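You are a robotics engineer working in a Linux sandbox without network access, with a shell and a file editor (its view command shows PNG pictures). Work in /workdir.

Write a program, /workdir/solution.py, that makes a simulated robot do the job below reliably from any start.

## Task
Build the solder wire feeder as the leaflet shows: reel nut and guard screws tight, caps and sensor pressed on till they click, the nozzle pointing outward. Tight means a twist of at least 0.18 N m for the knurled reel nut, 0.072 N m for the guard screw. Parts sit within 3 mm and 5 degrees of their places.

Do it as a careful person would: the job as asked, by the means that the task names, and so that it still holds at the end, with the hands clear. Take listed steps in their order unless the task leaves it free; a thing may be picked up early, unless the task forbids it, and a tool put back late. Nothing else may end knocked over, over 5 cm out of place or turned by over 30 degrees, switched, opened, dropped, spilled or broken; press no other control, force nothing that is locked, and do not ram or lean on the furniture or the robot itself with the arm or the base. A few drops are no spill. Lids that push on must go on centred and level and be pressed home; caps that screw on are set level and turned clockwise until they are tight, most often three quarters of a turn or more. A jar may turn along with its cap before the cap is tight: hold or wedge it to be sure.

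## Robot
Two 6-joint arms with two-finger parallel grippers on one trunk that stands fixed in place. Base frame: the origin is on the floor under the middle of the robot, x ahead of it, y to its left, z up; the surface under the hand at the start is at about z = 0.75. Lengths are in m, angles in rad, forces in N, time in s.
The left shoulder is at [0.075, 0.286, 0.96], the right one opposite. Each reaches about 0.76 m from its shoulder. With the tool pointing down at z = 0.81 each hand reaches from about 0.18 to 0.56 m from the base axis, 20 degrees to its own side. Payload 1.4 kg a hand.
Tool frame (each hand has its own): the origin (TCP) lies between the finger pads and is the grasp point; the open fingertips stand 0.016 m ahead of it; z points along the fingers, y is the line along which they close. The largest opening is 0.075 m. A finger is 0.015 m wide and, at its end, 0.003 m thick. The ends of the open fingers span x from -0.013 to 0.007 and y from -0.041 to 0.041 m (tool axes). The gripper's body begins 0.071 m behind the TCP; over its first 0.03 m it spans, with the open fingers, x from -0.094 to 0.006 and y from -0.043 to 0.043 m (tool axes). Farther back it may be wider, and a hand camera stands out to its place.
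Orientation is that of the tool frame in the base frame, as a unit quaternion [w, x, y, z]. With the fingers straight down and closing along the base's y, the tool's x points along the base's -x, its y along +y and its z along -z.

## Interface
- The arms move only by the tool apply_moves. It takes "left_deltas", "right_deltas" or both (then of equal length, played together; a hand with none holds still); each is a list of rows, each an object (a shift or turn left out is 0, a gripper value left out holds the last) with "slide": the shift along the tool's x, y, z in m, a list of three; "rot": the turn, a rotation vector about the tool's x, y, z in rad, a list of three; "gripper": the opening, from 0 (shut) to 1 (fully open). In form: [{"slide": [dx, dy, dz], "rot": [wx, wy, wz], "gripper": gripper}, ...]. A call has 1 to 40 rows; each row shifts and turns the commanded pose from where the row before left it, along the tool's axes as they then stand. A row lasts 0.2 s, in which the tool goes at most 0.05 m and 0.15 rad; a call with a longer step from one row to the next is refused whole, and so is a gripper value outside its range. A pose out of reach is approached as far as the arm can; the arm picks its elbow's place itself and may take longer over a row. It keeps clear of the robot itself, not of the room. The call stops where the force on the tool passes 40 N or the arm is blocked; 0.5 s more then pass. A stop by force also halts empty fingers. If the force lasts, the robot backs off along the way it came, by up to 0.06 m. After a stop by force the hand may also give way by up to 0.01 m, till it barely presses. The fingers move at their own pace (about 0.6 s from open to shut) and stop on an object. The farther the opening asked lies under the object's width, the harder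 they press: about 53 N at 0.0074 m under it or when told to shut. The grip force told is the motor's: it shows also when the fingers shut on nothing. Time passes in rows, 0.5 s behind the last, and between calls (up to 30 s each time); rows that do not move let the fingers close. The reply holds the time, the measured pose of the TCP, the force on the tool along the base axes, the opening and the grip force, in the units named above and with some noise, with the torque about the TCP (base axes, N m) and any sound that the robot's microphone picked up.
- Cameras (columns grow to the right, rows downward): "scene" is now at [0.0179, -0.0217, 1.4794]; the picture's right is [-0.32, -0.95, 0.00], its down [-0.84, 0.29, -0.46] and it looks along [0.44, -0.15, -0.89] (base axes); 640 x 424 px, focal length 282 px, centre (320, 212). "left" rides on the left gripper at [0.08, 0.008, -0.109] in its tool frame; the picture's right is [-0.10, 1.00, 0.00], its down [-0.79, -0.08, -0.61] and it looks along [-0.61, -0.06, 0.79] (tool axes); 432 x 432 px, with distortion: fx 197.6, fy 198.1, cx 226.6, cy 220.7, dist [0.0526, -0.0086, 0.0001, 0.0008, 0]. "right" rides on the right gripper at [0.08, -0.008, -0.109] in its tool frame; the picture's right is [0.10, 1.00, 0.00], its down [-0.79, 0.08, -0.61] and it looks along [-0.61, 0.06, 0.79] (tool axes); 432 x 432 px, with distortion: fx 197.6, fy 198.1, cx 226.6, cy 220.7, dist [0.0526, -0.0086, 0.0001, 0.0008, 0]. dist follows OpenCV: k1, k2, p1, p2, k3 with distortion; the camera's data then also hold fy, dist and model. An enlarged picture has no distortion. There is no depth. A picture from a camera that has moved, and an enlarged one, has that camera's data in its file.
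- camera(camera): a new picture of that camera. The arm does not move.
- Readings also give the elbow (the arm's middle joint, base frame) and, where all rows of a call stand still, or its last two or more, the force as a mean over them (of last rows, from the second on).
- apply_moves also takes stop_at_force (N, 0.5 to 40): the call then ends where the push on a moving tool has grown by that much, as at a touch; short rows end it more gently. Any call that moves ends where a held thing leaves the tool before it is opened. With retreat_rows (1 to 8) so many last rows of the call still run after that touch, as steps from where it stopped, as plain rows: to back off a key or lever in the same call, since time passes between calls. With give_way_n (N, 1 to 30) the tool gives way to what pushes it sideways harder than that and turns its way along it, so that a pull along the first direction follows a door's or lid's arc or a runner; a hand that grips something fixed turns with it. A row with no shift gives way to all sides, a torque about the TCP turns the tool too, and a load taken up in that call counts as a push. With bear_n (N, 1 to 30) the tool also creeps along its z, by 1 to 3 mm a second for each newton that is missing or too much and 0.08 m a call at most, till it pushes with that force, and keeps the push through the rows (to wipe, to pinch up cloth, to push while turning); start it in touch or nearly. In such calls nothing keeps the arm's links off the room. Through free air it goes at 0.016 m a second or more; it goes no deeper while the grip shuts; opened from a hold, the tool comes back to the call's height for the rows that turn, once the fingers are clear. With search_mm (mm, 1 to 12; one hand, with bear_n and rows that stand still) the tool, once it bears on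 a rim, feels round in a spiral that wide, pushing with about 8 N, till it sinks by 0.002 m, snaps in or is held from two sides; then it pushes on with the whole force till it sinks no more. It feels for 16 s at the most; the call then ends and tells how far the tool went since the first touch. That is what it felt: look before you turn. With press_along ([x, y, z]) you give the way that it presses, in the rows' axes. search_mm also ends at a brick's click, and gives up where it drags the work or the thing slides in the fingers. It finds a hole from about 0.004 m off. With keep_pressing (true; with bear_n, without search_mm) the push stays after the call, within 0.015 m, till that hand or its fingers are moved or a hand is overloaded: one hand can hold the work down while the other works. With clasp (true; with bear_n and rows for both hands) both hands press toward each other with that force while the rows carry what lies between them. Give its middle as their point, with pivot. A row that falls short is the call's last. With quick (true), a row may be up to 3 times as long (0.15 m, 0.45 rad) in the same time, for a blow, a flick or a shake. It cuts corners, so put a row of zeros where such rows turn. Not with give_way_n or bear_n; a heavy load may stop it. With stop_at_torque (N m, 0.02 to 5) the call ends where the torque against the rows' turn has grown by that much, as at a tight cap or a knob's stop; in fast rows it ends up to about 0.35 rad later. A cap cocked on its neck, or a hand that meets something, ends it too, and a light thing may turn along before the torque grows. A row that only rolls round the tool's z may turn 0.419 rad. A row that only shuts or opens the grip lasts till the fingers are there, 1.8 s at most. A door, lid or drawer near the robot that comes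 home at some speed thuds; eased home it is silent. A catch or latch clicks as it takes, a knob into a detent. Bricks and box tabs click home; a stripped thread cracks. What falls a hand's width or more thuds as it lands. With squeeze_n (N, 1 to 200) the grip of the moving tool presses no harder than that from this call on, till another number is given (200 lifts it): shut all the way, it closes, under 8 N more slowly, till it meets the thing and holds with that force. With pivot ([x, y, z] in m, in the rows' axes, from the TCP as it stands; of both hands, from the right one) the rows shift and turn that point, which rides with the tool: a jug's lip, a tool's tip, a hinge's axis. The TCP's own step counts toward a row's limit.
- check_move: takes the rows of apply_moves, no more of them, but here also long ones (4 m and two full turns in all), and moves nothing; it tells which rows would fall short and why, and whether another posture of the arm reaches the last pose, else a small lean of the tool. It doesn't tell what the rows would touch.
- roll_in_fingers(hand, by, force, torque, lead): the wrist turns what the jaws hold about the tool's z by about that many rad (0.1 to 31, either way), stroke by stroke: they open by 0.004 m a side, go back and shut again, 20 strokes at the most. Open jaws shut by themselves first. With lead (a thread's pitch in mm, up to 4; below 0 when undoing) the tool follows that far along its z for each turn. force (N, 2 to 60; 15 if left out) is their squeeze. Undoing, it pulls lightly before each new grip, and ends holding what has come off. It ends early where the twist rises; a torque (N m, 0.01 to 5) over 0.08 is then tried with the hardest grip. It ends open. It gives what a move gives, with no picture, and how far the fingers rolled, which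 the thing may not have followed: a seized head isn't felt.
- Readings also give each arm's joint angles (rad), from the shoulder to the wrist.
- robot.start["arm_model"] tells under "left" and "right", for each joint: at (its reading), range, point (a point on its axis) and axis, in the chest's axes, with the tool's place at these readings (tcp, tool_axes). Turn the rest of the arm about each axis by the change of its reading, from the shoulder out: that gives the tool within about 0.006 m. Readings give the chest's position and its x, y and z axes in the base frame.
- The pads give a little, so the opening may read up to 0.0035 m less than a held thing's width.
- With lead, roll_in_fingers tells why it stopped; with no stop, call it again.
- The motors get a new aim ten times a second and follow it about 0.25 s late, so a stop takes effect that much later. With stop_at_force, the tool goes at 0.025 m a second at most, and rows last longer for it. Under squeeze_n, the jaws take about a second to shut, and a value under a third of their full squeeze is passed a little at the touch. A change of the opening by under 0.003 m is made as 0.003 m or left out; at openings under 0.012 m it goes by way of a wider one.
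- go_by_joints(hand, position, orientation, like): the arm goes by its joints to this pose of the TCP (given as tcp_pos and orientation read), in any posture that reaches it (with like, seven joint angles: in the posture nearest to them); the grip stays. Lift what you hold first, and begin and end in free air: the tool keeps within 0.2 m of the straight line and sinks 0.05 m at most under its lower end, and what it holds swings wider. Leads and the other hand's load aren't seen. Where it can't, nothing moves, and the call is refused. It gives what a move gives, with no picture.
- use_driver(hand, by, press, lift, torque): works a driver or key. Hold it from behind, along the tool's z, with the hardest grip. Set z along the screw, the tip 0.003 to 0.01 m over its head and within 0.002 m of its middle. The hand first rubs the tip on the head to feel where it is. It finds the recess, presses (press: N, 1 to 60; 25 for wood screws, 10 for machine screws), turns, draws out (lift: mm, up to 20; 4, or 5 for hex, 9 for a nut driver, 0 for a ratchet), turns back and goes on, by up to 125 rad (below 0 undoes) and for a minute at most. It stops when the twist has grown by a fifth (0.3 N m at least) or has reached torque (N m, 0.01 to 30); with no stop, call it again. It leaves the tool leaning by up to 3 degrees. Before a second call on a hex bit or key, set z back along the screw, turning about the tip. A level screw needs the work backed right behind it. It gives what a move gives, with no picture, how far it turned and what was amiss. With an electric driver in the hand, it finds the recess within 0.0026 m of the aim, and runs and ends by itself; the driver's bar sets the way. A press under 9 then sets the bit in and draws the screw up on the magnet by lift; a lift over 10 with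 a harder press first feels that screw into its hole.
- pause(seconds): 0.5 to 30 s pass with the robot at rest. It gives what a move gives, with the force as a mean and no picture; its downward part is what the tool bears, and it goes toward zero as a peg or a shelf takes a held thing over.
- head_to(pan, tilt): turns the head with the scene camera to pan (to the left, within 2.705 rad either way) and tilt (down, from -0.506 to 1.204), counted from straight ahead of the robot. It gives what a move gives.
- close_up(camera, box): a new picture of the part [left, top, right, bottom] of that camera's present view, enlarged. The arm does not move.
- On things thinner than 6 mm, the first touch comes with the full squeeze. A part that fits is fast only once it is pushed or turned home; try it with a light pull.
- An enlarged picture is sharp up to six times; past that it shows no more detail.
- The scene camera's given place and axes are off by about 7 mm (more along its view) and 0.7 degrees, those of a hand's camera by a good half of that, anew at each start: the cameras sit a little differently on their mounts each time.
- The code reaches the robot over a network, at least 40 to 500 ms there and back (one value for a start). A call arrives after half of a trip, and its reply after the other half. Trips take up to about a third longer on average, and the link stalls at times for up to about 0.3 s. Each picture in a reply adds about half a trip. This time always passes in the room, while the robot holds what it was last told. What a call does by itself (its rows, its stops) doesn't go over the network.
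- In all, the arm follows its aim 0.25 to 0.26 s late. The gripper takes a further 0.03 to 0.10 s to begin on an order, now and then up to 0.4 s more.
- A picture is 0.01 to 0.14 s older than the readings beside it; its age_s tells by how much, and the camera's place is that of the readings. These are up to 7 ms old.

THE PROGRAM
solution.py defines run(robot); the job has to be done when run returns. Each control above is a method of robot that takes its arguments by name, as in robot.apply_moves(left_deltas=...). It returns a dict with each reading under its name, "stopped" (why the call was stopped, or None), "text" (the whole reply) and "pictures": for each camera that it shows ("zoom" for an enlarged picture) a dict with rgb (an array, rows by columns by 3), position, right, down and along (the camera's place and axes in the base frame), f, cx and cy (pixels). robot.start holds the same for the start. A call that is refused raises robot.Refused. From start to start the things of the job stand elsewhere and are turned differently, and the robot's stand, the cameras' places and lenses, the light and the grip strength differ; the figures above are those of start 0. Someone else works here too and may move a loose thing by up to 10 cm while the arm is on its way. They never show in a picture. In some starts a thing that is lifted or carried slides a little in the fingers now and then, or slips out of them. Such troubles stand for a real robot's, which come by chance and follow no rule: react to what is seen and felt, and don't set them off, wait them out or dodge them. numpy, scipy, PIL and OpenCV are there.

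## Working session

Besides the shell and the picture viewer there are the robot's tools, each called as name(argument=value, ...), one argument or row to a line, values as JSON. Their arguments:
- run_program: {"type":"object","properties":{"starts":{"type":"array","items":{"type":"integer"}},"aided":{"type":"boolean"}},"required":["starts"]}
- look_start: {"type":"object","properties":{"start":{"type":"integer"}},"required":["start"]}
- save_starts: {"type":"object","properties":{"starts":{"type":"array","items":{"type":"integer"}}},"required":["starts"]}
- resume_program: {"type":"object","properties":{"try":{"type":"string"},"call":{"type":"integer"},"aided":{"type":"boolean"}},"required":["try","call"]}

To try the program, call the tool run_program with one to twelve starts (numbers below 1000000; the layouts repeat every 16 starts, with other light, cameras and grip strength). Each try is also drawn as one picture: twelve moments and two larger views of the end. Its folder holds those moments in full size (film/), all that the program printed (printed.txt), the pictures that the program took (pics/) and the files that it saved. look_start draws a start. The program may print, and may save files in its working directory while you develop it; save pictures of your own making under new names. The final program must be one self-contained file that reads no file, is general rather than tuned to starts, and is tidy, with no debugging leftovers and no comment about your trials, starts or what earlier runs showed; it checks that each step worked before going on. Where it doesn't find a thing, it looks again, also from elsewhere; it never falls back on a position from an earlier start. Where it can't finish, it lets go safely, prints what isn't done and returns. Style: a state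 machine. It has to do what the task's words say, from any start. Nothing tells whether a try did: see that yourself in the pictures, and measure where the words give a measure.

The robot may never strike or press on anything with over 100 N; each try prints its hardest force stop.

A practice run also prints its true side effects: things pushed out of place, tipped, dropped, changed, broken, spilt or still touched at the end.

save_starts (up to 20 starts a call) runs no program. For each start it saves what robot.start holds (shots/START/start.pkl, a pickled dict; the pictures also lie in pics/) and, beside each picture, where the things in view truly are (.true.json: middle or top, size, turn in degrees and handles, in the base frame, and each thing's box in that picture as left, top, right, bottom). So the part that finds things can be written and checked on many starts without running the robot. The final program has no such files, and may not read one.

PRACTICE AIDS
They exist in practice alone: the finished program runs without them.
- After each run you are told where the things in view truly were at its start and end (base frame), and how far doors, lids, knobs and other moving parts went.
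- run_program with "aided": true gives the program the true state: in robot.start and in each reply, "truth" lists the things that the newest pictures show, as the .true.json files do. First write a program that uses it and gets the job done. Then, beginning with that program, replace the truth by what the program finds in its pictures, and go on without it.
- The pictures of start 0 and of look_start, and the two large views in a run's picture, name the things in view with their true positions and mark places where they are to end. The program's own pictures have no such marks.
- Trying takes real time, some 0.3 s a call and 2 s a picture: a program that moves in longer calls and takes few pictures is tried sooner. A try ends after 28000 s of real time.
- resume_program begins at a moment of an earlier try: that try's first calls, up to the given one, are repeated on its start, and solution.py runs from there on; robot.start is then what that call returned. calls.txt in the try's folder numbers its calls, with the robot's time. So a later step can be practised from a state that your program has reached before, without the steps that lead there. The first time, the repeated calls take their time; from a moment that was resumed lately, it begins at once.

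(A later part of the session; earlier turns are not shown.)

```bash
cd /workdir && cat src/g_room.py src/h_plan.py
```

```text
# ---------------------------------------------------------------- keeping clear

def finger_points():
    """Points on the two faces of the finger on the +y side, with the jaws shut."""
    points = []
    for z in (16, 13, 9, 4, -1, -6, -11, -17, -23, -29, -35, -41, -48, -56):
        back = np.interp(z, (-56, -40, -11, 4, 16), (-64, -51, -28, -16.5, -3.3))
        thick = np.interp(z, (-56, -40, -11, 16), (38, 20, 8, 3))
        points += [(x, y, z) for x in np.linspace(back, 7.4, int((7.4 - back) / 6.5) + 2) for y in (0, thick)]
    return np.array(points) * MM


def box_points(low, high):
    """Points on the faces of a box."""
    grid = np.stack(np.meshgrid(*(np.linspace(a, b, int((b - a) / 17) + 2) for a, b in zip(low, high))), -1)
    points = grid.reshape(-1, 3)
    return points[((points == low) | (points == high)).any(1)] * MM


FINGER = finger_points()
FINGERTIP = FINGER[FINGER[:, 2] > 15 * MM]
BODY = np.vstack([box_points((-90, -40, -105), (4, 40, -71)), box_points((-90, -40, -52), (-60, 40, -52)),
                  box_points((-72, -28, -240), (-16, 28, -120)), box_points((76, -20, -135), (102, 20, -109)),
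                  box_points((10, -10, -135), (70, 10, -135))])
UNDERSIDE = np.vstack([circle(100, 0, sides=8), circle(70, -35, sides=6), (0, 0, -50)]) * MM
LINE_OF_SIGHT = np.linspace((10, 0, -12), (70, 0, -110), 14) * MM
TRUNK = Shape([block(390, 800, 0, 140, (-40, 0)), block(240, 500, 0, 700, (-120, 0))] +
              [cylinder(100, 0, 260, (60, y), sides=12) for y in (300, -300)], spacing=200)
TRUNK_POSE = shift(z=0.75)
WRIST_BALLS = np.array([(-44, 0, -200, 90), (-44, 0, -130, 102), (-75, 30, -80, 30), (-75, -30, -80, 30),
                        (-25, 0, -35, 51), (89, 0, -122, 25)]) * MM


def fingers(opening, points=FINGER):
    return np.vstack([(points + (0, opening / 2, 0)) * (1, side, 1) for side in (1, -1)])


def limb_points(arm, joints):
    """Points on the undersides of the wrist and of the front of the forearm."""
    forearm, wrist, _ = links(arm.side, joints)
    middles = np.concatenate([apply(forearm, np.outer((0.4, 0.6, 0.8, 1), FOREARM)),
                              apply(wrist, np.outer((0.5, 1), -WRIST_DROP * UP))], -2)
    return (middles[..., None, :] + UNDERSIDE).reshape(len(joints), 6 * len(UNDERSIDE), 3)


def slabs_of(things):
    """Each solid of each thing as its outline from above and the height of its top."""
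    solids = [apply(frame, solid) for shape, frame, *_ in things for solid in shape.corners]
    return [(cv2.convexHull(np.float32(solid[:, :2]))[:, 0], solid[:, 2].max()) for solid in solids]


def slabs_of_clutter(view, mask, level):
    """Unknown patches in a picture, taken for heaps with steep sides."""
    mm = view.scale(view.on_level(view.size / 2, level)) * MM
    mask = grown(grown(mask, -3 * mm), 3 * mm)
    inside = cv2.distanceTransform(np.uint8(mask), cv2.DIST_L2, 3) / mm
    depths = 0, 5, 10, 20, 35, 55, 80, 110, 140
    return [(view.on_level(line[::3], level)[:, :2], level + 2.2 * upper * MM)
            for depth, upper in zip(depths, depths[1:]) for line in blobs(inside > depth, 20)]


class Relief:
    """How high things stand, on grids that widen them by 1, 3, 6, 12 and 24 mm."""

    CORNER, EXTENT = np.array([-0.1, -0.85]), np.array([1.1, 1.6])
    CELLS = {1: MM, 3: MM, 6: 2 * MM, 12: 4 * MM, 24: 8 * MM}

    def __init__(self, level, slabs):
        self.level, self.layers = level, {}
        for margin, cell in self.CELLS.items():
            heights = np.full(np.int32(self.EXTENT / cell), level + (margin > 6) * 4 * MM, np.float32)
            for outline, top in sorted(slabs, key=lambda slab: slab[1]):
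                cv2.fillPoly(heights, [np.int32((outline - self.CORNER) / cell)[:, ::-1]], float(top + margin * MM / 2))
            self.layers[margin] = cv2.dilate(heights, disc(round(margin * MM / cell)))

    def height(self, points, margin):
        layer = self.layers[margin]
        i, j = (((points[..., k] - self.CORNER[k]) / self.CELLS[margin]).astype(np.int32).clip(0, layer.shape[k] - 1)
                for k in (0, 1))
        return layer[i, j]

    def hit(self, points, margin):
        """For each cloud of points, whether one of them is within that margin of something."""
        return (self.height(points, margin) > points[..., 2]).any(-1)

    def grounded(self, shape, frame):
        """That pose, stood exactly on the bench if it is about there."""
        height = apply(frame, shape.cloud)[:, 2].min() - self.level
        return shift(z=-height) @ frame if height < 0.012 else frame

    def crowding(self, tools, opening):
        """What it costs to have the gripper at each pose: nothing in the open, endless in a collision."""
        cost = np.zeros(len(tools))
        for points, tolls in ((BODY, {6: np.inf, 12: 2.0, 24: 0.3}), (fingers(opening), {1: np.inf, 3: 1.0, 6: 0.3}),
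                              (LINE_OF_SIGHT, {1: 1.0})):
            for chosen in np.array_split(np.flatnonzero(cost < np.inf), len(tools) // 1000 + 1):
                cloud = apply(np.float32(tools[chosen]), points)
                for margin, toll in tolls.items():
                    cost[chosen] += np.where(self.hit(cloud, margin), toll, 0)
        return cost

    def cost(self, arm, tools, opening, rise):
        """What it costs that arm to come down to each pose from that much above it."""
        flat = tools.reshape(-1, 4, 4)
        cost = np.maximum(strain(arm, flat), strain(arm, shift(z=rise) @ flat))
        reached = cost < np.inf
        cost[reached] += self.crowding(flat[reached], opening)
        clear = cost < np.inf
        limbs = limb_points(arm, arm.solve(flat[clear]))
        cost[clear] += np.where(self.hit(limbs, 6), np.inf, self.hit(limbs, 12))
        return cost.reshape(tools.shape[:-2])

    def route(self, arm, goal, opening):
        """Legs of joint angles to the goal's: up, across and down, no higher than needed."""
        start, best = arm.joints, (np.inf, None)
        load = apply(arm.held, arm.holding.shape.point[::5]) if arm.holding else np.zeros((0, 3))
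        ends, hand = arm.tool_at(np.array([start, goal])), np.vstack([fingers(opening), load])
        for height in self.level + np.array([0, 0.06, 0.085, 0.11, 0.135, 0.16, 0.2, 0.25, 0.3]):
            up, down = (arm.line(end, shift(z=max(height - end[2, 3], 0)) @ end) for end in ends)
            up[0], down[0] = start, goal
            legs, hits = [up, np.linspace(up[-1], down[-1], 40), down[::-1]], 0
            for leg, margins in zip(legs, ((1, 6, 6), (12, 24, 24), (1, 6, 6))):
                tools = arm.tool_at(leg)
                for points, margin in zip((apply(tools, hand), apply(tools, BODY), limb_points(arm, leg)), margins):
                    hits += self.hit(points, margin).sum() + 20 * self.hit(points, 1).sum()
            best = min(best, (hits, [leg for leg in legs if np.ptp(leg, axis=0).max() > 0.015] or legs[1:2]),
                       key=lambda one: one[0])
            if not hits:
                break
        return best[1]


def room_from_trunk(arm, tools):
    """How far the wrist and the hand are from the plate under the arms and from the arm's own foot."""
    balls = apply(tools, WRIST_BALLS[:, :3])
    over_plate = norm((np.stack([balls[..., 0], abs(balls[..., 1]), balls[..., 2]], -1) - (0.165, 0.42, 0.87)).clip(0), axis=-1)
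    beside_foot = norm(balls[..., :2] - shoulder(arm.side)[:2], axis=-1) - 0.051
    return (np.minimum(over_plate, beside_foot) - WRIST_BALLS[:, 3]).min(-1)


def strain(arm, tools):
    """What it costs an arm to hold each pose: more near its limits and on the far side, endless beyond them."""
    room, clear = slack(arm.solve(tools)), room_from_trunk(arm, tools)
    cost = np.exp(-room.clip(0) / (0.1, 0.1, 0.2, 0.06, 0.3, 0.15)).sum(-1) + np.exp(-clear.clip(0) / 0.01)
    return np.where((room.min(-1) > 0.03) & (clear > 0.002), cost + 4 * (arm.side * tools[..., 1, 3]).clip(0), np.inf)
# ---------------------------------------------------------------- planning the moves of a part

TILTS = radians([-30, -20, -10, 0, 10, 20, 28, 35, 40, 44])
FINGER_GAP = 4.5 * MM
PICK_RISE = 0.035
STAGING_COST = 2.5


def pinch(centre, azimuth, tilt, tips, lean=0.0, opening=0.0):
    """Tool poses that have the ends of the pads about a point and the lowest fingertip at that height."""
    tool = rz(azimuth) @ rx(lean) @ pointing(0, tilt)
    across = np.clip(1.5 + 6.5 * np.asarray(tilt), -3, 6.3)[..., None] * MM
    tool[..., :3, 3] = centre - across * tool[..., :3, 0] - 15 * MM * tool[..., :3, 2]
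    tool[..., 2, 3] += tips - apply(tool, fingers(opening, FINGERTIP))[..., 2].min(-1)
    return tool


class Grips:
    """The ways to hold a kind of part in one rest: tool poses in the part's frame, the widths held and their costs."""

    def __init__(self, kind, up):
        self.kind, self.up, self.rest = kind, up, kind.resting(up)
        tools, widths, tolls = [], [], []
        for rank, line, width, place in kind.closings(up):
            centre = apply(self.rest, place)
            tips = max(centre[2] - 5 * MM, 0.8 * MM)
            for side, tilt in product((pi / 2, -pi / 2), TILTS):
                tool = inv(self.rest) @ pinch(centre, heading(self.rest[:3, :3] @ line) + side, tilt, tips)
                if not kind.shape.juts_into(apply(tool, fingers(width + 2 * MM))):
                    tools.append(tool)
                    widths.append(width)
                    tolls.append((0, 0.2, 1)[min(rank, 2)])
        self.poses, self.widths, self.tolls = np.array(tools).reshape(-1, 4, 4), np.array(widths), np.array(tolls)

    def set_down(self, up):
        """Which grips can stand the part in that rest, and the part's poses as they let go, leaning if need be."""
        rest, chosen, leaning = self.kind.resting(up), [], []
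        for index, tool in enumerate(rest @ self.poses):
            tilt = np.arctan2(-tool[2, 0], -tool[2, 2])
            lean = tilt - np.clip(tilt, TILTS[0], TILTS[-1])
            frame = pose(rot(lean * tool[:3, 1])) @ rest
            if abs(tool[2, 1]) < 0.05 and abs(lean) < 0.6 * self.kind.steadiness(up, tool[:3, 1]) + 1e-3:
                chosen.append(index)
                leaning.append(shift(z=-apply(frame, self.kind.shape.cloud)[:, 2].min()) @ frame)
        return np.array(chosen, int), np.array(leaning).reshape(-1, 4, 4)


class Move:
    """One carry: the arm, its grip, and where the part goes; rest is how it will lie if that is on the bench.

    askew is a pose from which the fingers take the part at a slant, so that it shifts as they close."""

    def __init__(self, cost, arm=None, grip=None, width=0.0, goal=None, rest=None, askew=None):
        self.cost, self.arm, self.grip, self.width = cost, arm, grip, width
        self.goal, self.rest, self.askew = goal, rest, askew

    @property
    def opening(self):
        return self.width + 2 * FINGER_GAP

    @property
    def approach(self):
        return self.grip if self.askew is None else self.askew


def aversion(barred, arm, tools):
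    """What it costs to try these poses after the barred ones, given as (arm, tool pose), have failed."""
    cost = np.zeros(len(tools))
    for other, tool in barred:
        alike = (norm(tools[:, :3, 3] - tool[:3, 3], axis=1) < 0.02) & (norm(tools - tool, axis=(1, 2)) < 0.4)
        cost += 1.5 * alike * (other is arm)
    return cost


class Planner:
    """Finds the next carry that brings a part to one of its goals, by way of spots on the bench where needed."""

    def __init__(self, arms, relief, kind, goals, rise, spots):
        self.arms, self.relief, self.kind, self.goals, self.rise, self.spots = arms, relief, kind, goals, rise, spots

    def costs(self, arm, frames, grips, rise, chosen=slice(None)):
        """Per frame of the part and per grip."""
        tools, widths = frames @ grips.poses[chosen], grips.widths[chosen]
        cost = np.full(tools.shape[:2], np.inf)
        for width in np.unique(widths):
            same = widths == width
            cost[:, same] = self.relief.cost(arm, tools[:, same], width + 2 * FINGER_GAP, rise)
        return cost + grips.tolls[chosen] / 2 + 0.25 * np.arccos(-tools[..., 2, 2].clip(-1, 1))

    def mounting(self, arm, grips):
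        """Per grip, the best move that ends at a goal."""
        if not len(self.goals):
            return [Move(np.inf)] * len(grips.poses)
        cost = self.costs(arm, self.goals[:, None], grips, self.rise)
        tilts = np.arccos(-(self.goals[0] @ grips.poses)[:, 2, 2].clip(-1, 1))
        cost += self.kind.tilt_cost * tilts ** 2
        return [Move(column.min(), arm, grip, width, self.goals[column.argmin()])
                for column, grip, width in zip(cost.T, grips.poses, grips.widths)]

    def places(self, up):
        same_all_round = self.kind.folds == ROUND and abs(up[2]) > 0.9
        yaws = rz(radians(np.arange(0, 1 if same_all_round else 60 if self.kind.folds == 6 else 360, 20)))
        return np.array([shift(*spot) @ yaw for spot in self.spots for yaw in yaws])

    def plan(self, frame, barred=()):
        """The first move of the cheapest way from that pose."""
        ups = self.kind.rests_from(frame[2, :3])
        grips = [Grips(self.kind, up) for up in ups]
        onward = {(arm, 0): self.mounting(arm, grips[0]) for arm in self.arms}
        here = {arm: self.costs(arm, frame[None, None], grips[0], PICK_RISE)[0]
                + aversion(barred, arm, frame @ grips[0].poses) for arm in self.arms}

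        def best():
            cost, move = min(((cost + move.cost, move) for arm in self.arms
                              for cost, move in zip(here[arm], onward[arm, 0])),
                             key=lambda one: one[0], default=(np.inf, Move(np.inf)))
            return Move(cost, move.arm, move.grip, move.width, move.goal, move.rest)

        if best().cost > STAGING_COST + 1 and len(self.spots):
            onward.update({(arm, k): self.mounting(arm, grips[k]) for arm in self.arms for k in range(1, len(ups))})
            self.add_staging(grips, onward)
        return best()

    def add_staging(self, grips, onward):
        """Improve the moves onward from each grip by those that set the part down and take it anew."""
        places = [self.places(one.up) for one in grips]
        take = {(arm, k): self.costs(arm, (places[k] @ one.rest)[:, None], one, PICK_RISE)
                for arm in self.arms for k, one in enumerate(grips)}
        puts = []
        for (k, one), (j, other) in product(enumerate(grips), repeat=2):
            chosen, leaning = one.set_down(other.up)
            if len(chosen) and (j == k or other.up[2] > one.up[2] + 0.1):
                lean = np.arccos((leaning[:, 2, :3] @ other.up).clip(-1, 1))
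                for arm in self.arms:
                    cost = take[arm, k] if j == k else self.costs(arm, places[j][:, None] @ leaning, one, PICK_RISE, chosen)
                    puts.append((arm, k, j, chosen, leaning, cost + STAGING_COST + 2 * lean))
        for _ in range(3):
            worth = [np.min([(take[arm, k] + [move.cost for move in onward[arm, k]]).min(1, initial=np.inf)
                             for arm in self.arms], axis=0) for k in range(len(grips))]
            for arm, k, j, chosen, leaning, cost in puts:
                for index, frame, column in zip(chosen, leaning, cost.T + worth[j]):
                    if column.min() < onward[arm, k][index].cost:
                        place = places[j][column.argmin()]
                        onward[arm, k][index] = Move(column.min(), arm, grips[k].poses[index], grips[k].widths[index],
                                                     place @ frame, place @ grips[j].rest)

    def snatch(self, frame, barred=()):
        """The best grip, askew and leaning if need be, that merely gets the part out of an awkward place.

        For this the relief has to include the part itself."""
        random, level, moves = np.random.default_rng(len(barred)), self.relief.level, [Move(np.inf)]
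        closings = self.kind.closings(self.kind.rests_from(frame[2, :3])[0])
        height, count = apply(frame, self.kind.shape.cloud)[:, 2].max() - level, 100000 // len(closings)
        for (rank, line, width, place), spare in product(closings, np.array([-3, 2, 9]) * MM):
            centre, opening = apply(frame, place), min(width + spare + 2 * FINGER_GAP, FULLY_OPEN)
            azimuth = heading(frame[:3, :3] @ line) + random.choice((pi / 2, -pi / 2), count)
            yaw, lean = random.normal(0, (0.4, 0.2), (count, 2)).T
            tilt = random.uniform(TILTS[0] - 0.1, TILTS[-1] + 0.1, count).clip(TILTS[0], TILTS[-1])
            tips = level + 0.8 * MM + 0.6 * height * random.random(count) ** 2
            tools = pinch(centre, azimuth + yaw, tilt, tips, lean, opening)
            upper = (tips - level + (opening + width) / 2 * sin(abs(lean))) / height
            toll = np.where((upper < 0.62) & (abs(yaw) < 0.8), 2 * abs(yaw) + 3 * abs(lean) + 6 * upper ** 2, np.inf)
            for arm in self.arms:
                cost = self.relief.cost(arm, tools, opening, PICK_RISE) + toll + aversion(barred, arm, tools)
                k = cost.argmin()
                grip = inv(frame) @ pinch(centre, azimuth[k], tilt[k], tips[k])
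                moves.append(Move(cost[k] + 0.3 * rank + 0.5 * (spare < 0), arm, grip, width + spare,
                                  askew=inv(frame) @ tools[k]))
        return min(moves, key=lambda move: move.cost)

    def mount_as_held(self, move):
        """The best move to a goal with the part as it now sits in the fingers."""
        arm, grip = move.arm, inv(move.arm.held)
        tools = self.goals @ grip
        cost = self.relief.cost(arm, shift(z=2 * MM) @ tools, move.opening, self.rise)
        cost += [gap(tool, arm.tool)[1] for tool in tools]
        return Move(cost.min(), arm, grip, move.width, self.goals[cost.argmin()])

    def put_down(self, move, up):
        """The best move that sets the part on the bench as it now sits in the fingers; it lay with that axis up."""
        arm, shape, moves = move.arm, self.kind.shape, [Move(np.inf)]
        places = np.array([shift(*spot) @ yaw for spot in self.spots for yaw in rz(radians(np.arange(0, 360, 20)))])
        for tilt, rest in product(TILTS, self.kind.rests_from(up)) if len(places) else ():
            tool = pointing(0, tilt)
            cloud, middle = apply(tool @ arm.held, shape.cloud), apply(tool @ arm.held, shape.middle)
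            low = min(cloud[:, 2].min(), apply(tool, FINGER)[:, 2].min() - MM)
            tools = places @ shift(-middle[0], -middle[1], -low) @ tool
            cost = self.relief.cost(arm, tools, move.opening, PICK_RISE) + 4 * norm(tools[:, :3, 3] - arm.tool[:3, 3], axis=1)
            goal = tools[cost.argmin()] @ arm.held
            lying = turned(goal, pose(turn_onto(goal[:3, :3] @ rest, UP)), apply(goal, shape.middle))
            lying = shift(z=self.relief.level - apply(lying, shape.cloud)[:, 2].min()) @ lying
            moves.append(Move(cost.min() + 8 * gap(goal, lying)[1], arm, inv(arm.held), move.width, goal, lying))
        return min(moves, key=lambda one: one.cost)


class Turning:
    """The longest clockwise stroke that an arm can make, at one tilt, about the vertical through a point."""

    def __init__(self, arm, relief, point, width, tilt):
        self.arm, self.point, self.width, self.tool = arm, point, width, pinch(2 * MM * UP, 0, tilt, 0)
        self.opening, self.done, self.snug = width + 2 * FINGER_GAP, 0.0, False
        step = radians(5)
        azimuths = -step * np.arange(72)
        free = relief.cost(arm, shift(*point + 4.5 * MM * UP) @ rz(azimuths) @ self.tool, self.opening, 0.025) < 2.5
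        runs = [np.argmin(np.r_[np.roll(free, -k), False]) for k in range(72)]
        reach = step * (max(runs) - 1)
        self.span = min(reach - 2 * step, radians(200))
        self.first = azimuths[np.argmax(runs)] - (reach - self.span) / 2
        self.worth = self.span - abs(tilt) if self.span > 0.3 else -np.inf

    def at(self, angle, rise=0.0):
        return shift(*self.point + rise * UP) @ rz(self.first - angle) @ self.tool

    def angle(self):
        """How far into the stroke the hand stands."""
        return wrap(self.first - heading((self.arm.tool @ inv(self.tool))[:, 0]) - self.span / 2) + self.span / 2

    def arc(self, angles, rises):
        return self.arm.nearest(np.array([self.at(*place) for place in zip(np.linspace(*angles, 24), np.linspace(*rises, 24))]))


def free_spots(relief, bench, radius, count=12):
    """Places on the bench with room for a part, spread over where the hands work best."""
    x, y = np.meshgrid(np.arange(0.22, 0.53, 0.01), np.arange(-0.56, 0.5, 0.01))
    spots = np.c_[x.ravel(), y.ravel(), 0 * x.ravel() + relief.level]
    taken = relief.layers[6] > relief.level + MM
    room = cv2.distanceTransform(np.uint8(~taken), cv2.DIST_L2, 5) * relief.CELLS[6]
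    room = room[tuple(np.int32((spots[:, :2] - relief.CORNER) / relief.CELLS[6]).T)] - radius
    inland = np.array([cv2.pointPolygonTest(np.float32(bench[:, :2]), spot[:2], True) for spot in spots]) - radius
    worth = room.clip(None, 0.05) + inland.clip(None, 0.06) / 2 - norm((spots[:, :2] - (0.3, 0)) * (0.3, 0.1), axis=1)
    worth[(room < 0.008) | (inland < 0.02)] = -np.inf
    chosen = []
    while len(chosen) < count and worth.max() > -np.inf:
        chosen.append(spots[worth.argmax()])
        worth[norm(spots - chosen[-1], axis=1) < 0.07] = -np.inf
    return chosen
```

```bash
cd /workdir && cat src/i_cell.py
```

```text
# ---------------------------------------------------------------- the bench

HEAD = {"pan": -0.2, "tilt": 0.95}
AREA = (0.12, -0.72), (0.92, 0.58)


class Part:
    """A loose part."""

    def __init__(self, kind, frame):
        self.kind, self.pose = kind, frame

    @property
    def middle(self):
        return apply(self.pose, self.kind.shape.middle)


class Cell:
    """The robot and what is known of the bench, with the ways to look and to move about."""

    def __init__(self, robot):
        self.link, self.calibration = Link(robot), Calibration()
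        self.arms = [Arm(self.link, name, self.calibration) for name in SIDES]
        self.scene_fix, self.stand, self.bench = np.eye(4), None, None
        self.loose, self.fitted, self.clutter = [], {}, []
        self.random = np.random.default_rng(0)

    @property
    def level(self):
        return self.calibration.level

    @property
    def chassis(self):
        return self.calibration.chassis()

    def assembly(self, but=None):
        return CHASSIS.carrying([(step.kind.shape, place) for step, place in self.fitted.items() if step is not but])

    def on_bench(self, but=None):
        stand = [] if self.stand is None else [(TOOL_STAND, self.stand, MM)]
        return stand + [(part.kind.shape, part.pose, MM) for part in self.loose if part is not but]

    def things(self, but=None):
        return [(self.assembly(but), self.chassis, MM)] + self.on_bench(but)

    def relief(self, but=None):
        return Relief(self.level, slabs_of(self.things(but) + [(TRUNK, TRUNK_POSE)]) + self.clutter)

    def scene_picture(self):
        """The scene camera's picture, four times enlarged, its middle put together from close-ups."""
        whole = self.link("camera", camera="scene")["pictures"]["scene"]
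        rgb = np.float32(cv2.resize(whole["rgb"], None, fx=4, fy=4, interpolation=cv2.INTER_CUBIC))
        for top, left in product((70, 176, 282), (80, 240, 400)):
            tile = self.link("close_up", camera="scene", box=[left, top, left + 160, top + 106])["pictures"]["zoom"]
            patch = rgb[4 * top:4 * top + 424, 4 * left:4 * left + 640]
            dim = (patch.max(2) < 190) & (tile["rgb"].max(2) < 190)
            patch[:] = tile["rgb"] * ((patch[dim].sum() + 1) / (tile["rgb"][dim].sum() + 1))
        return dict(whole, rgb=rgb, f=4 * whole["f"], cx=4 * whole["cx"], cy=4 * whole["cy"])

    def from_above(self, picture):
        view = View(picture, self.scene_fix @ camera_pose(picture))
        return [view.from_above(*AREA, self.level, step) for step in (3 * MM, 0.8 * MM)]

    def hiding_places(self, view, left):
        """Points on the bench, each with the odds that a part there is missed in this view."""
        x, y = np.meshgrid(*(np.arange(low + 0.01, high - 0.01, 0.01) for low, high in zip(*AREA)))
        points = np.array([point for point in np.c_[x.ravel(), y.ravel(), 0 * x.ravel() + self.level] if within_reach(point)])
        small = np.zeros(left.shape, np.uint8)
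        cv2.fillPoly(small, [patch for patch in blobs(left, 6) if np.ptp(patch, axis=0).max() < 130], 1)
        column, row = np.int32(view.pixel(points)).T
        odds = np.select([mask[row, column] for mask in (
            ~view.cover([self.bench]), grown(small, 8), view.mask(self.things(), 8))], [0, 4, 1], 0.05)
        odds *= np.exp(-(norm(points - self.chassis[:3, 3], axis=1) / 0.3) ** 2)
        odds *= Relief(self.level, slabs_of(self.things())).height(points, 1) < self.level + MM
        points[:, 2] = self.relief().height(points, 1) + 2 * MM
        keep = (odds > 0) & (points[:, 2] < self.level + 0.03)
        return points[keep], odds[keep]

    def park(self, arm):
        if abs(arm.joints - PARKED).max() > 0.1:
            arm.travel(self.relief().route(arm, PARKED, arm.width))

    def go(self, arm, goal, opening=None):
        """Bring a hand to a pose round what is in the way, the other being parked; true if it got there."""
        for other in self.arms:
            if other is not arm:
                self.park(other)
        legs = self.relief().route(arm, arm.nearest(goal), max(arm.width, opening or 0))
        return arm.travel(legs, opening, 0.8 if arm.holding else 1.0) and gap(arm.tool, goal)[0] < 0.012

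    def vantage(self, arm, points, earlier=()):
        """A pose from which a hand's camera sees most of these points, unlike the earlier ones, and which it sees."""
        count, relief = 4000, self.relief()
        tools = pointing(self.random.uniform(-pi, pi, count), self.random.uniform(-0.3, 0.7, count))
        tools[:, :2, 3] = points[:, :2].mean(0) + self.random.normal(0, 0.11, (count, 2))
        tools[:, 2, 3] = points[:, 2].mean() + self.random.uniform(0.09, 0.18, count)
        cost = strain(arm, tools)
        tools, cost = tools[cost < 1.2], cost[cost < 1.2]
        hand = apply(tools, np.vstack([BODY, fingers(FULLY_OPEN)[::3]]))
        clear = ~relief.hit(hand, 24) & ~relief.hit(limb_points(arm, arm.solve(tools)), 24)
        tools, cost = tools[clear], cost[clear]
        if not len(tools):
            return None, np.zeros(len(points), bool)
        cameras = tools @ arm.mount
        seen = apply(inv(cameras), points)
        flat, distance = seen[..., :2] / seen[..., 2:].clip(1e-3), norm(seen, axis=-1)
        shown = (abs(flat[..., 0]) < 0.85) & (flat[..., 1] > -0.9) & (flat[..., 1] < 0.1)
        rays = unit(cameras[:, None, :3, 3] - points)
        shown &= ~relief.hit(points[:, None] + rays[:, :, None] * np.geomspace(0.006, 0.14, 14)[:, None], 1)
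        worth = 4 * (shown / (1 + (distance / 0.3) ** 2)).mean(1) - 0.5 * cost
        if len(earlier):
            worth += 0.6 * norm(arm.solve(tools)[:, None] - earlier, axis=-1).min(1).clip(0, 2) * shown.mean(1)
        return tools[worth.argmax()], shown[worth.argmax()]

    def sight_chassis(self, arm, around, span):
        """Look at the chassis round these points and learn from it; its pose as seen from here, or None."""
        view, expected, shape = arm.look(around), self.chassis, self.assembly()
        others = arm.in_hand() + self.on_bench()
        leeway, fits = (span / 2,) * 3 + (2.5 * span,) * 3, []
        for start in (expected, slide_match(view, shape, expected, others, span)[0]):
            rough = Fit([view], shape, start, leeway, others, reach=np.clip(500 * span, 5, 16))
            fits.append(Fit([view], shape, rough.pose, leeway, others, expected=start, reach=4))
        fit = max(fits, key=lambda one: one.quality)
        if fit.quality < 0.62 or fit.length < 250:
            return None
        seen = inv(arm.tool) @ fit.pose
        self.calibration.learn(arm, fit)
        return arm.tool @ seen

    def sight_place(self, arm, step):
        """The chassis as seen round the place of a step, or None."""
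        sighted = self.sight_chassis(arm, apply(step.place(self.chassis, 0.02), circle(160, 0, sides=8) * MM), 0.008)
        return self.sight_chassis(arm, apply(self.chassis, CHASSIS.cloud), 0.03) if sighted is None else sighted

    def sight_part(self, arm, part, span):
        """Look at a loose part and bring its pose up to date, in whatever rest it lies; true if it was seen."""
        kind, frame, others = part.kind, part.pose, [arm.jaws()] + self.things(part)
        view = arm.look(apply(frame, kind.shape.cloud), span + 2 * MM)
        score, seen = fit_lying(view, kind, frame, span, others, 0.002)
        foot = part.middle * (1, 1, 0) + UP * apply(frame, kind.shape.cloud)[:, 2].min()
        for rest in kind.rests:
            if score < 0.62 and rest[2, :3] @ frame[2, :3] < 0.98:
                other, place = fit_lying(view, kind, shift(*foot) @ rest, span, others, 0.002)
                score, seen = max((score, seen), (other - 0.1, place), key=lambda one: one[0])
        if score > 0.4:
            part.pose = kind.nearest_turn(seen, frame)
        return score > 0.4

    def sight_held(self, arm):
        """Look how the held part sits in the fingers."""
        expected = arm.tool @ arm.held
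        view = arm.look(apply(expected, arm.holding.shape.cloud), 0.011)
        fit = fit_held(view, arm.holding, expected, arm.tool, [arm.jaws()])
        if fit.quality > 0.45:
            arm.held = inv(arm.tool) @ fit.pose

    def feel_for(self, arm, part, grip):
        """Rest the fingertips on the bench beside a low part and, knowing the level, see exactly where it lies."""
        kind, level = part.kind, arm.touch_down()
        print("touch", level - self.level, arm.reading("ft_force"))
        view = arm.look(apply(part.pose, kind.shape.cloud), 0.008)
        score, seen = fit_lying(view, kind, standing(view, kind.shape, part.pose, level), 0.005,
                                [arm.jaws()] + self.things(part), 0.0003, yaws=[0])
        if score < 0.4:
            return False
        part.pose = seen
        arm.glide(shift(z=2.5 * MM) @ arm.tool)
        return arm.settle(seen @ grip, 1.0 * MM, 0.6 * MM)
```

```bash
cd /workdir && cat src/j_job.py
```

```text
# ---------------------------------------------------------------- the job

class Job(Cell):
    """The state machine. Each state is a method that returns the next one."""

    def __init__(self, robot):
        super().__init__(robot)
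        self.todo, self.tries, self.barred, self.trouble = list(STEPS), Counter(), [], None
        self.picture = self.found = self.hiding = self.last_seen = None
        self.arm = self.part = self.move = self.turning = self.target = self.sighted = None

    def advance(self, state):
        try:
            return state()
        except Stuck as trouble:
            if self.trouble:
                return self.report
            self.trouble = trouble
            return self.give_up

    @property
    def step(self):
        return self.todo[0]

    def attempt(self, failure, most):
        """Count a try at something within the present step, and tell which one it is."""
        self.tries[len(self.todo), failure] += 1
        if self.tries[len(self.todo), failure] > most:
            raise Stuck(failure.format(self.step.kind.name))
        return self.tries[len(self.todo), failure]

    def wanted(self):
        """How many parts of each kind have to be lying about."""
        kinds = Counter(step.kind for step in dict.fromkeys(self.todo) if step not in self.fitted)
        return kinds - Counter(arm.holding for arm in self.arms)

    def missing(self):
        return self.wanted() - Counter(part.kind for part in self.loose)

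    def planner(self, part):
        relief = self.relief(part)
        spots = free_spots(relief, self.bench, part.kind.shape.radius)
        return Planner(self.arms, relief, part.kind, self.step.goals(self.chassis), self.step.rise, spots)

    def best_move(self, part):
        planner = self.planner(part)
        frame = planner.relief.grounded(part.kind.shape, part.pose)
        move = planner.plan(frame, self.barred)
        if move.cost == np.inf:
            planner.relief = self.relief()
            move = planner.snatch(frame, self.barred)
        return move

    def still_holds(self):
        return self.arm.width > self.move.width - 4 * MM

    def carry(self, goal):
        """Carry the held part to that pose and see how it sits in the fingers; false if it has gone."""
        if self.still_holds():
            self.go(self.arm, goal @ inv(self.arm.held))
        if self.still_holds():
            self.sight_held(self.arm)
        return self.still_holds()

    def let_go(self, rise):
        arm = self.arm
        arm.glide(arm.tool, trust=0.0)
        arm.grip(self.move.opening)
        arm.holding = None
        arm.glide(shift(z=rise) @ arm.tool)

    # ---- states: finding out where things are

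    def begin(self):
        rows = {arm.name + "_deltas": arm.rows([np.linspace(arm.joints, PARKED, 30)]) for arm in self.arms}
        count = max(map(len, rows.values()))
        self.link("apply_moves", **{key: some + [{}] * (count - len(some)) for key, some in rows.items()})
        self.link("head_to", **HEAD)
        for arm in self.arms:
            arm.aim = arm.read
            if not (arm.find_camera() or arm.find_camera()):
                raise Stuck("a hand's camera doesn't show its fingers")
        return self.survey

    def survey(self):
        """Take the whole bench in from the head, and find the chassis there."""
        self.attempt("the chassis or the {} isn't found", 8)
        for arm in self.arms:
            self.park(arm)
        self.picture = self.scene_picture()
        coarse, fine = self.from_above(self.picture)
        self.bench = bench_outline(fine, self.level)
        if self.stand is None:
            stand = find_tool_stand(coarse, fine, self.level)
            self.stand = stand.pose if stand and stand.quality > 0.4 else None
        before = None if self.hiding is None else self.chassis
        found = find_chassis(coarse, fine, self.level, self.assembly(), self.on_bench(), before)
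        if found.quality < 0.55:
            return self.survey
        if before is not None and np.less(gap(found.pose, before), (0.006, 0.03)).all():
            return self.take_stock
        self.found = found.pose
        self.calibration.place_chassis(found.pose, 0.012, 0.02)
        unknown = fine.cover([self.bench]) & ~fine.green & ~fine.mask(self.things(), 8)
        self.clutter = slabs_of_clutter(fine, unknown, self.level)
        return self.calibrate if before is None else self.take_stock

    def calibrate(self):
        """See the chassis from several postures of each arm, which shows how arms and head are really set."""
        deck = apply(self.chassis, rectangle(200, 80, DECK + 8) * MM)
        for arm in self.arms:
            earlier = []
            for _ in range(6):
                goal, _ = self.vantage(arm, deck, earlier)
                if goal is None or len(earlier) == 3:
                    break
                self.go(arm, goal)
                if self.sight_chassis(arm, apply(self.chassis, CHASSIS.cloud), 0.02 if earlier else 0.045) is not None:
                    earlier.append(arm.joints)
            if not earlier:
                return self.survey
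        self.scene_fix = self.chassis @ inv(self.found) @ self.scene_fix
        if self.stand is not None:
            self.stand = self.chassis @ inv(self.found) @ self.stand
        return self.take_stock

    def take_stock(self):
        """Find the loose parts in the head's picture; known ones that it doesn't show are kept in mind."""
        _, view = self.from_above(self.picture)
        known, self.loose, self.picture, self.bench = self.loose, [], None, bench_outline(view, self.level)
        found, left = find_parts(view, list(self.wanted()), self.bench, self.things())
        for part in [Part(kind, frame) for _, kind, frame in found] + known:
            if self.missing()[part.kind] and all(norm(part.middle - other.middle) > 0.012 for other in self.loose):
                self.loose.append(part)
        self.clutter = slabs_of_clutter(view, left, self.level)
        points, odds = self.hiding_places(view, left)
        if self.last_seen is not None:
            odds *= 1 + 20 * np.exp(-(norm(points[:, :2] - self.last_seen[:2], axis=1) / 0.1) ** 2)
        self.hiding = points, odds
        return self.search

    def search(self):
        """Look with a hand's camera for what the head's has missed."""
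        points, odds = self.hiding
        if not self.missing() or any(arm.holding for arm in self.arms) or not (odds > 0.02).any():
            return self.choose
        sample = points[self.random.choice(len(points), 300, p=odds / odds.sum())]
        close = norm(sample[:, None] - sample, axis=-1) < 0.07
        sample = sample[close[close.sum(1).argmax()]][:40]
        (goal, shown), arm = max(((self.vantage(arm, sample), arm) for arm in self.arms), key=lambda one: one[0][1].sum())
        odds[norm(points[:, None] - sample, axis=-1).min(1) < 0.015] *= 0.4
        if not shown.any():
            return self.search
        self.go(arm, goal)
        view = arm.look(sample[shown], 0.025)
        patch = circle(0.26, self.level, sample[shown].mean(0), 12)
        found, _ = find_parts(view, list(self.missing()), patch, arm.in_hand() + self.things())
        for score, kind, frame in found:
            if self.missing()[kind] and score > 0.5:
                self.loose.append(Part(kind, frame))
        seen = view.holds(view.pixel(points), 25) & (norm(points - patch.mean(0), axis=1) < 0.12)
        for shape, frame, _ in arm.in_hand() + self.things():
            seen[seen] = ~shape.hides(apply(inv(frame), view.eye), apply(inv(frame), points[seen]), 3 * MM)
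        odds[seen] *= 0.02
        return self.search

    # ---- states: bringing a part to its place

    def choose(self):
        if not self.todo:
            return self.finish
        if self.step in self.fitted:
            return self.fasten
        if self.arm and self.arm.holding:
            return self.replan
        plans = [(self.best_move(part), part) for part in self.loose if part.kind is self.step.kind]
        if not plans:
            return self.survey
        self.move, self.part = min(plans, key=lambda plan: plan[0].cost)
        if self.move.cost == np.inf:
            self.attempt("the {} can't be reached", 2)
            return self.survey
        self.arm = self.move.arm
        return self.pick

    def pick(self):
        self.attempt("the {} can't be picked up", 20)
        part, move, arm, expected = self.part, self.move, self.arm, self.part.pose
        if not self.go(arm, shift(z=PICK_RISE) @ part.pose @ move.approach, move.opening):
            return self.miss
        if not self.sight_part(arm, part, 0.012):
            self.barred.append((arm, part.pose @ move.approach))
            self.loose.remove(part)
            self.last_seen = part.middle
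            return self.survey
        relief, (distance, angle) = self.relief(part), gap(expected, part.pose)
        goal = shift(z=MM) @ relief.grounded(part.kind.shape, part.pose) @ move.approach
        if angle > 0.2 or distance > 0.003 and relief.cost(arm, goal[None], move.opening, 0.0)[0] > move.cost + 1:
            return self.choose
        if not arm.settle(shift(z=0.007) @ part.pose @ move.approach, 1.5 * MM, 3 * MM, 2):
            return self.miss
        if part.kind is SCREW:
            there = self.feel_for(arm, part, move.approach)
        else:
            there = arm.settle(part.pose @ move.approach, 1.2 * MM, 0.7 * MM)
        off = inv(arm.tool) @ part.pose @ move.approach
        if not there or arm.grip(0, squeeze_n=200) < 2.5 * MM:
            return self.miss
        if move.askew is None and abs(arm.width + MM - move.width) > 2.5 * MM:
            return self.miss
        arm.holding, move.width = part.kind, arm.width + MM
        arm.held = shift(off[0, 3], 0, off[2, 3]) @ ry(rotvec(off)[1]) @ inv(move.grip)
        self.loose.remove(part)
        arm.glide(shift(z=PICK_RISE) @ arm.tool)
        return self.set_aside if move.goal is None else self.hover if move.rest is None else self.stage

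    def miss(self):
        """Back away from a grip that didn't work out, and prefer others from now on."""
        self.barred.append((self.arm, self.part.pose @ self.move.approach))
        self.let_go(PICK_RISE)
        return self.choose

    def lost(self):
        self.arm.holding, self.last_seen = None, self.arm.tool[:3, 3]
        return self.survey

    def replan(self):
        """The part has slid in the fingers or the chassis has moved: go on from there, if the hand can."""
        move = self.planner(self.part).mount_as_held(self.move)
        if move.cost == np.inf:
            return self.set_aside
        self.move = move
        return self.hover

    def set_aside(self):
        self.attempt("the {} can't be put down", 8)
        move = self.planner(self.part).put_down(self.move, self.part.pose[2, :3])
        if move.cost == np.inf:
            raise Stuck("there is no room to put the %s down" % self.part.kind.name)
        self.move = move
        return self.stage

    def stage(self):
        """Set the part down on the bench, to take it anew."""
        arm, move = self.arm, self.move
        if not self.carry(shift(z=0.02) @ move.goal):
            return self.lost
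        if np.greater(gap(inv(arm.held), move.grip), (0.005, 0.12)).any():
            return self.set_aside
        arm.glide(shift(z=0.007) @ move.goal @ inv(arm.held))
        arm.touch_down()
        print("put", delta(arm.tool @ arm.held, move.goal), arm.reading("ft_force"))
        self.let_go(PICK_RISE)
        self.loose.append(Part(self.part.kind, move.rest))
        return self.finish if self.trouble else self.choose

    def hover(self):
        """Hold the part over its place and look at both."""
        self.attempt("the {} can't be brought over its place", 20)
        arm, step, move = self.arm, self.step, self.move
        self.target = inv(self.chassis) @ move.goal
        if not self.carry(shift(z=step.rise) @ move.goal):
            return self.lost
        self.sighted = self.sight_place(arm, step)
        if self.sighted is None:
            return self.survey
        needed = self.sighted @ self.target @ inv(arm.held)
        return self.replan if np.greater(gap(needed, move.goal @ move.grip), (0.005, 0.08)).any() else self.insert

    def insert(self):
        arm, step, clicks = self.arm, self.step, self.link.clicks
        tries = self.attempt("the {} won't go on", 9)

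        def tool(height):
            return shift(z=height - step.release) @ self.sighted @ self.target @ inv(arm.held)

        def height():
            print("  at", delta(arm.tool, tool(step.release)), arm.reading("ft_force"))
            return arm.tool[2, 3] - tool(0)[2, 3]

        arm.settle(tool(step.entry + 2.5 * MM), 0.6 * MM, 1.5 * MM, 4)
        arm.glide(tool(max(step.entry - 8 * MM, step.release - 3 * MM)), 0.07, 0.0)
        now = height()
        if now > step.entry - 2 * MM and self.still_holds():
            arm.press(9, search_mm=3)
            now = height()
        if step.release + 2.5 * MM < now < step.entry - 2 * MM:
            arm.glide(shift(z=step.release - 3 * MM - now) @ arm.tool, 0.2, 0.0)
            now = height()
        for force in (12, 18, 24, 30) if step.clicks and now < step.entry - MM else ():
            if self.link.clicks == clicks:
                arm.press(force)
                now = height()
        seated = self.link.clicks > clicks if step.clicks else now < step.release + 2.5 * MM
        if not seated and self.still_holds():
            arm.glide(shift(z=step.release + step.rise - now) @ arm.tool, 0.3)
            return self.hover if tries % 3 else self.set_aside
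        self.let_go(step.rise + 0.008)
        self.fitted[step] = self.target
        return self.check

    def check(self):
        """See that the part sits where it should by now."""
        step, arm, shape = self.step, self.arm, self.step.kind.shape
        chassis = self.sight_place(arm, step)
        place = (self.sighted if chassis is None else chassis) @ self.fitted[step]
        view = arm.look(apply(place, shape.cloud), 0.012)
        rises = np.arange(-6 if step.pitch else 0, 11, 2) * MM
        fit = fit_on_axis(view, shape, place, rises, [arm.jaws()] + self.things(step))
        print("   seated %.2f" % fit.quality, delta(fit.pose, place))
        keep_view("check", view, pose=fit.pose, q=fit.quality, **fit.args)
        self.todo.pop(0)
        return self.choose

    # ---- states: tightening

    def fasten(self):
        """Bring the open fingers round a screw's head or the nut."""
        self.attempt("the {} can't be gripped to turn it", 6)
        step, relief = self.step, self.relief(self.step)
        point, width = step.place(self.chassis, step.floor)[:3, 3], step.kind.holds[0][1]
        turning = max((Turning(arm, relief, point, width, tilt) for arm, tilt in product(self.arms, TILTS)),
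                      key=lambda one: one.worth)
        if turning.worth == -np.inf:
            raise Stuck("the %s can't be reached to turn it" % step.kind.name)
        self.turning, self.arm, arm = turning, turning.arm, turning.arm
        print("  turning", arm.name, round(degrees(turning.span)), tilt_of(turning.tool))
        self.go(arm, turning.at(0, 0.03), turning.opening)
        self.sighted = self.sight_place(arm, step)
        if self.sighted is None:
            return self.survey
        turning.point = step.place(self.sighted, step.floor)[:3, 3]
        if norm(turning.point - point) > 0.006:
            return self.fasten
        arm.settle(turning.at(0, 0.007), 1.2 * MM, 2 * MM)
        if step.kind is SCREW:
            floor = arm.touch_down()
            print("  floor", floor - turning.point[2], arm.reading("ft_force"))
            turning.point[2] = floor + 1.2 * MM
            arm.glide(turning.at(0, 2.5 * MM))
        return self.stroke

    def stroke(self):
        """Turn clockwise once: briskly while it runs free, slowly and with the full grip once it is snug."""
        step, turning, arm = self.step, self.turning, self.arm
        self.attempt("the {} won't come tight", 12 + int(24 * pi / turning.span))
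        arm.settle(turning.at(0), 1.0 * MM, 0.5 * MM)
        if abs(arm.grip(0, squeeze_n=200 if turning.snug else step.squeeze) - turning.width + MM) > 2 * MM:
            arm.grip(turning.opening)
            arm.glide(turning.at(0, 0.03))
            return self.fasten
        span, pace, share = (min(turning.span, 0.9), 0.2, 1.0) if turning.snug else (turning.span, 0.9, 0.6)
        sink = 0.5 * MM + step.pitch * span / (2 * pi)
        arm.play(arm.rows([turning.arc((0, span), (0, -sink))], pace), 0.0, stop_at_torque=share * step.torque)
        angle, resists = turning.angle(), "torque" in (self.link.reply["stopped"] or "")
        turning.done += angle
        print("  turned %.0f of %.0f" % (degrees(angle), degrees(turning.done)), resists, "w%.1f" % (arm.width * 1000),
              (arm.tool - turning.at(angle))[:3, 3] * 1000, arm.reading("ft_force"), arm.reading("torque") * 100)
        tight, turning.snug = turning.snug and resists, resists
        legs = [turning.arc((angle, angle), (0, 4 * MM)), turning.arc((angle, 0), (4 * MM, 4 * MM))]
        arm.play([{"gripper": turning.opening / FULLY_OPEN}] + arm.rows(legs))
        if not tight:
            return self.stroke
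        arm.glide(turning.at(0, 0.03))
        self.fitted[step] = shift(z=step.seat - step.release) @ self.fitted[step]
        return self.check

    # ---- states: the end

    def give_up(self):
        return self.set_aside if self.arm and self.arm.holding else self.finish

    def finish(self):
        for arm in self.arms:
            self.park(arm)
        return self.report

    def report(self):
        if self.todo:
            undone = [("tighten the " if step in self.fitted or step in self.todo[:k] else "fit the ") + step.kind.name
                      for k, step in enumerate(self.todo)]
            print(f"Stopped: {self.trouble}. Not done: {', '.join(undone)}.")
        else:
            print("The feeder is built.")


def run(robot):
    job = Job(robot)
    state = job.begin
    while state:
        state = job.advance(state)
```

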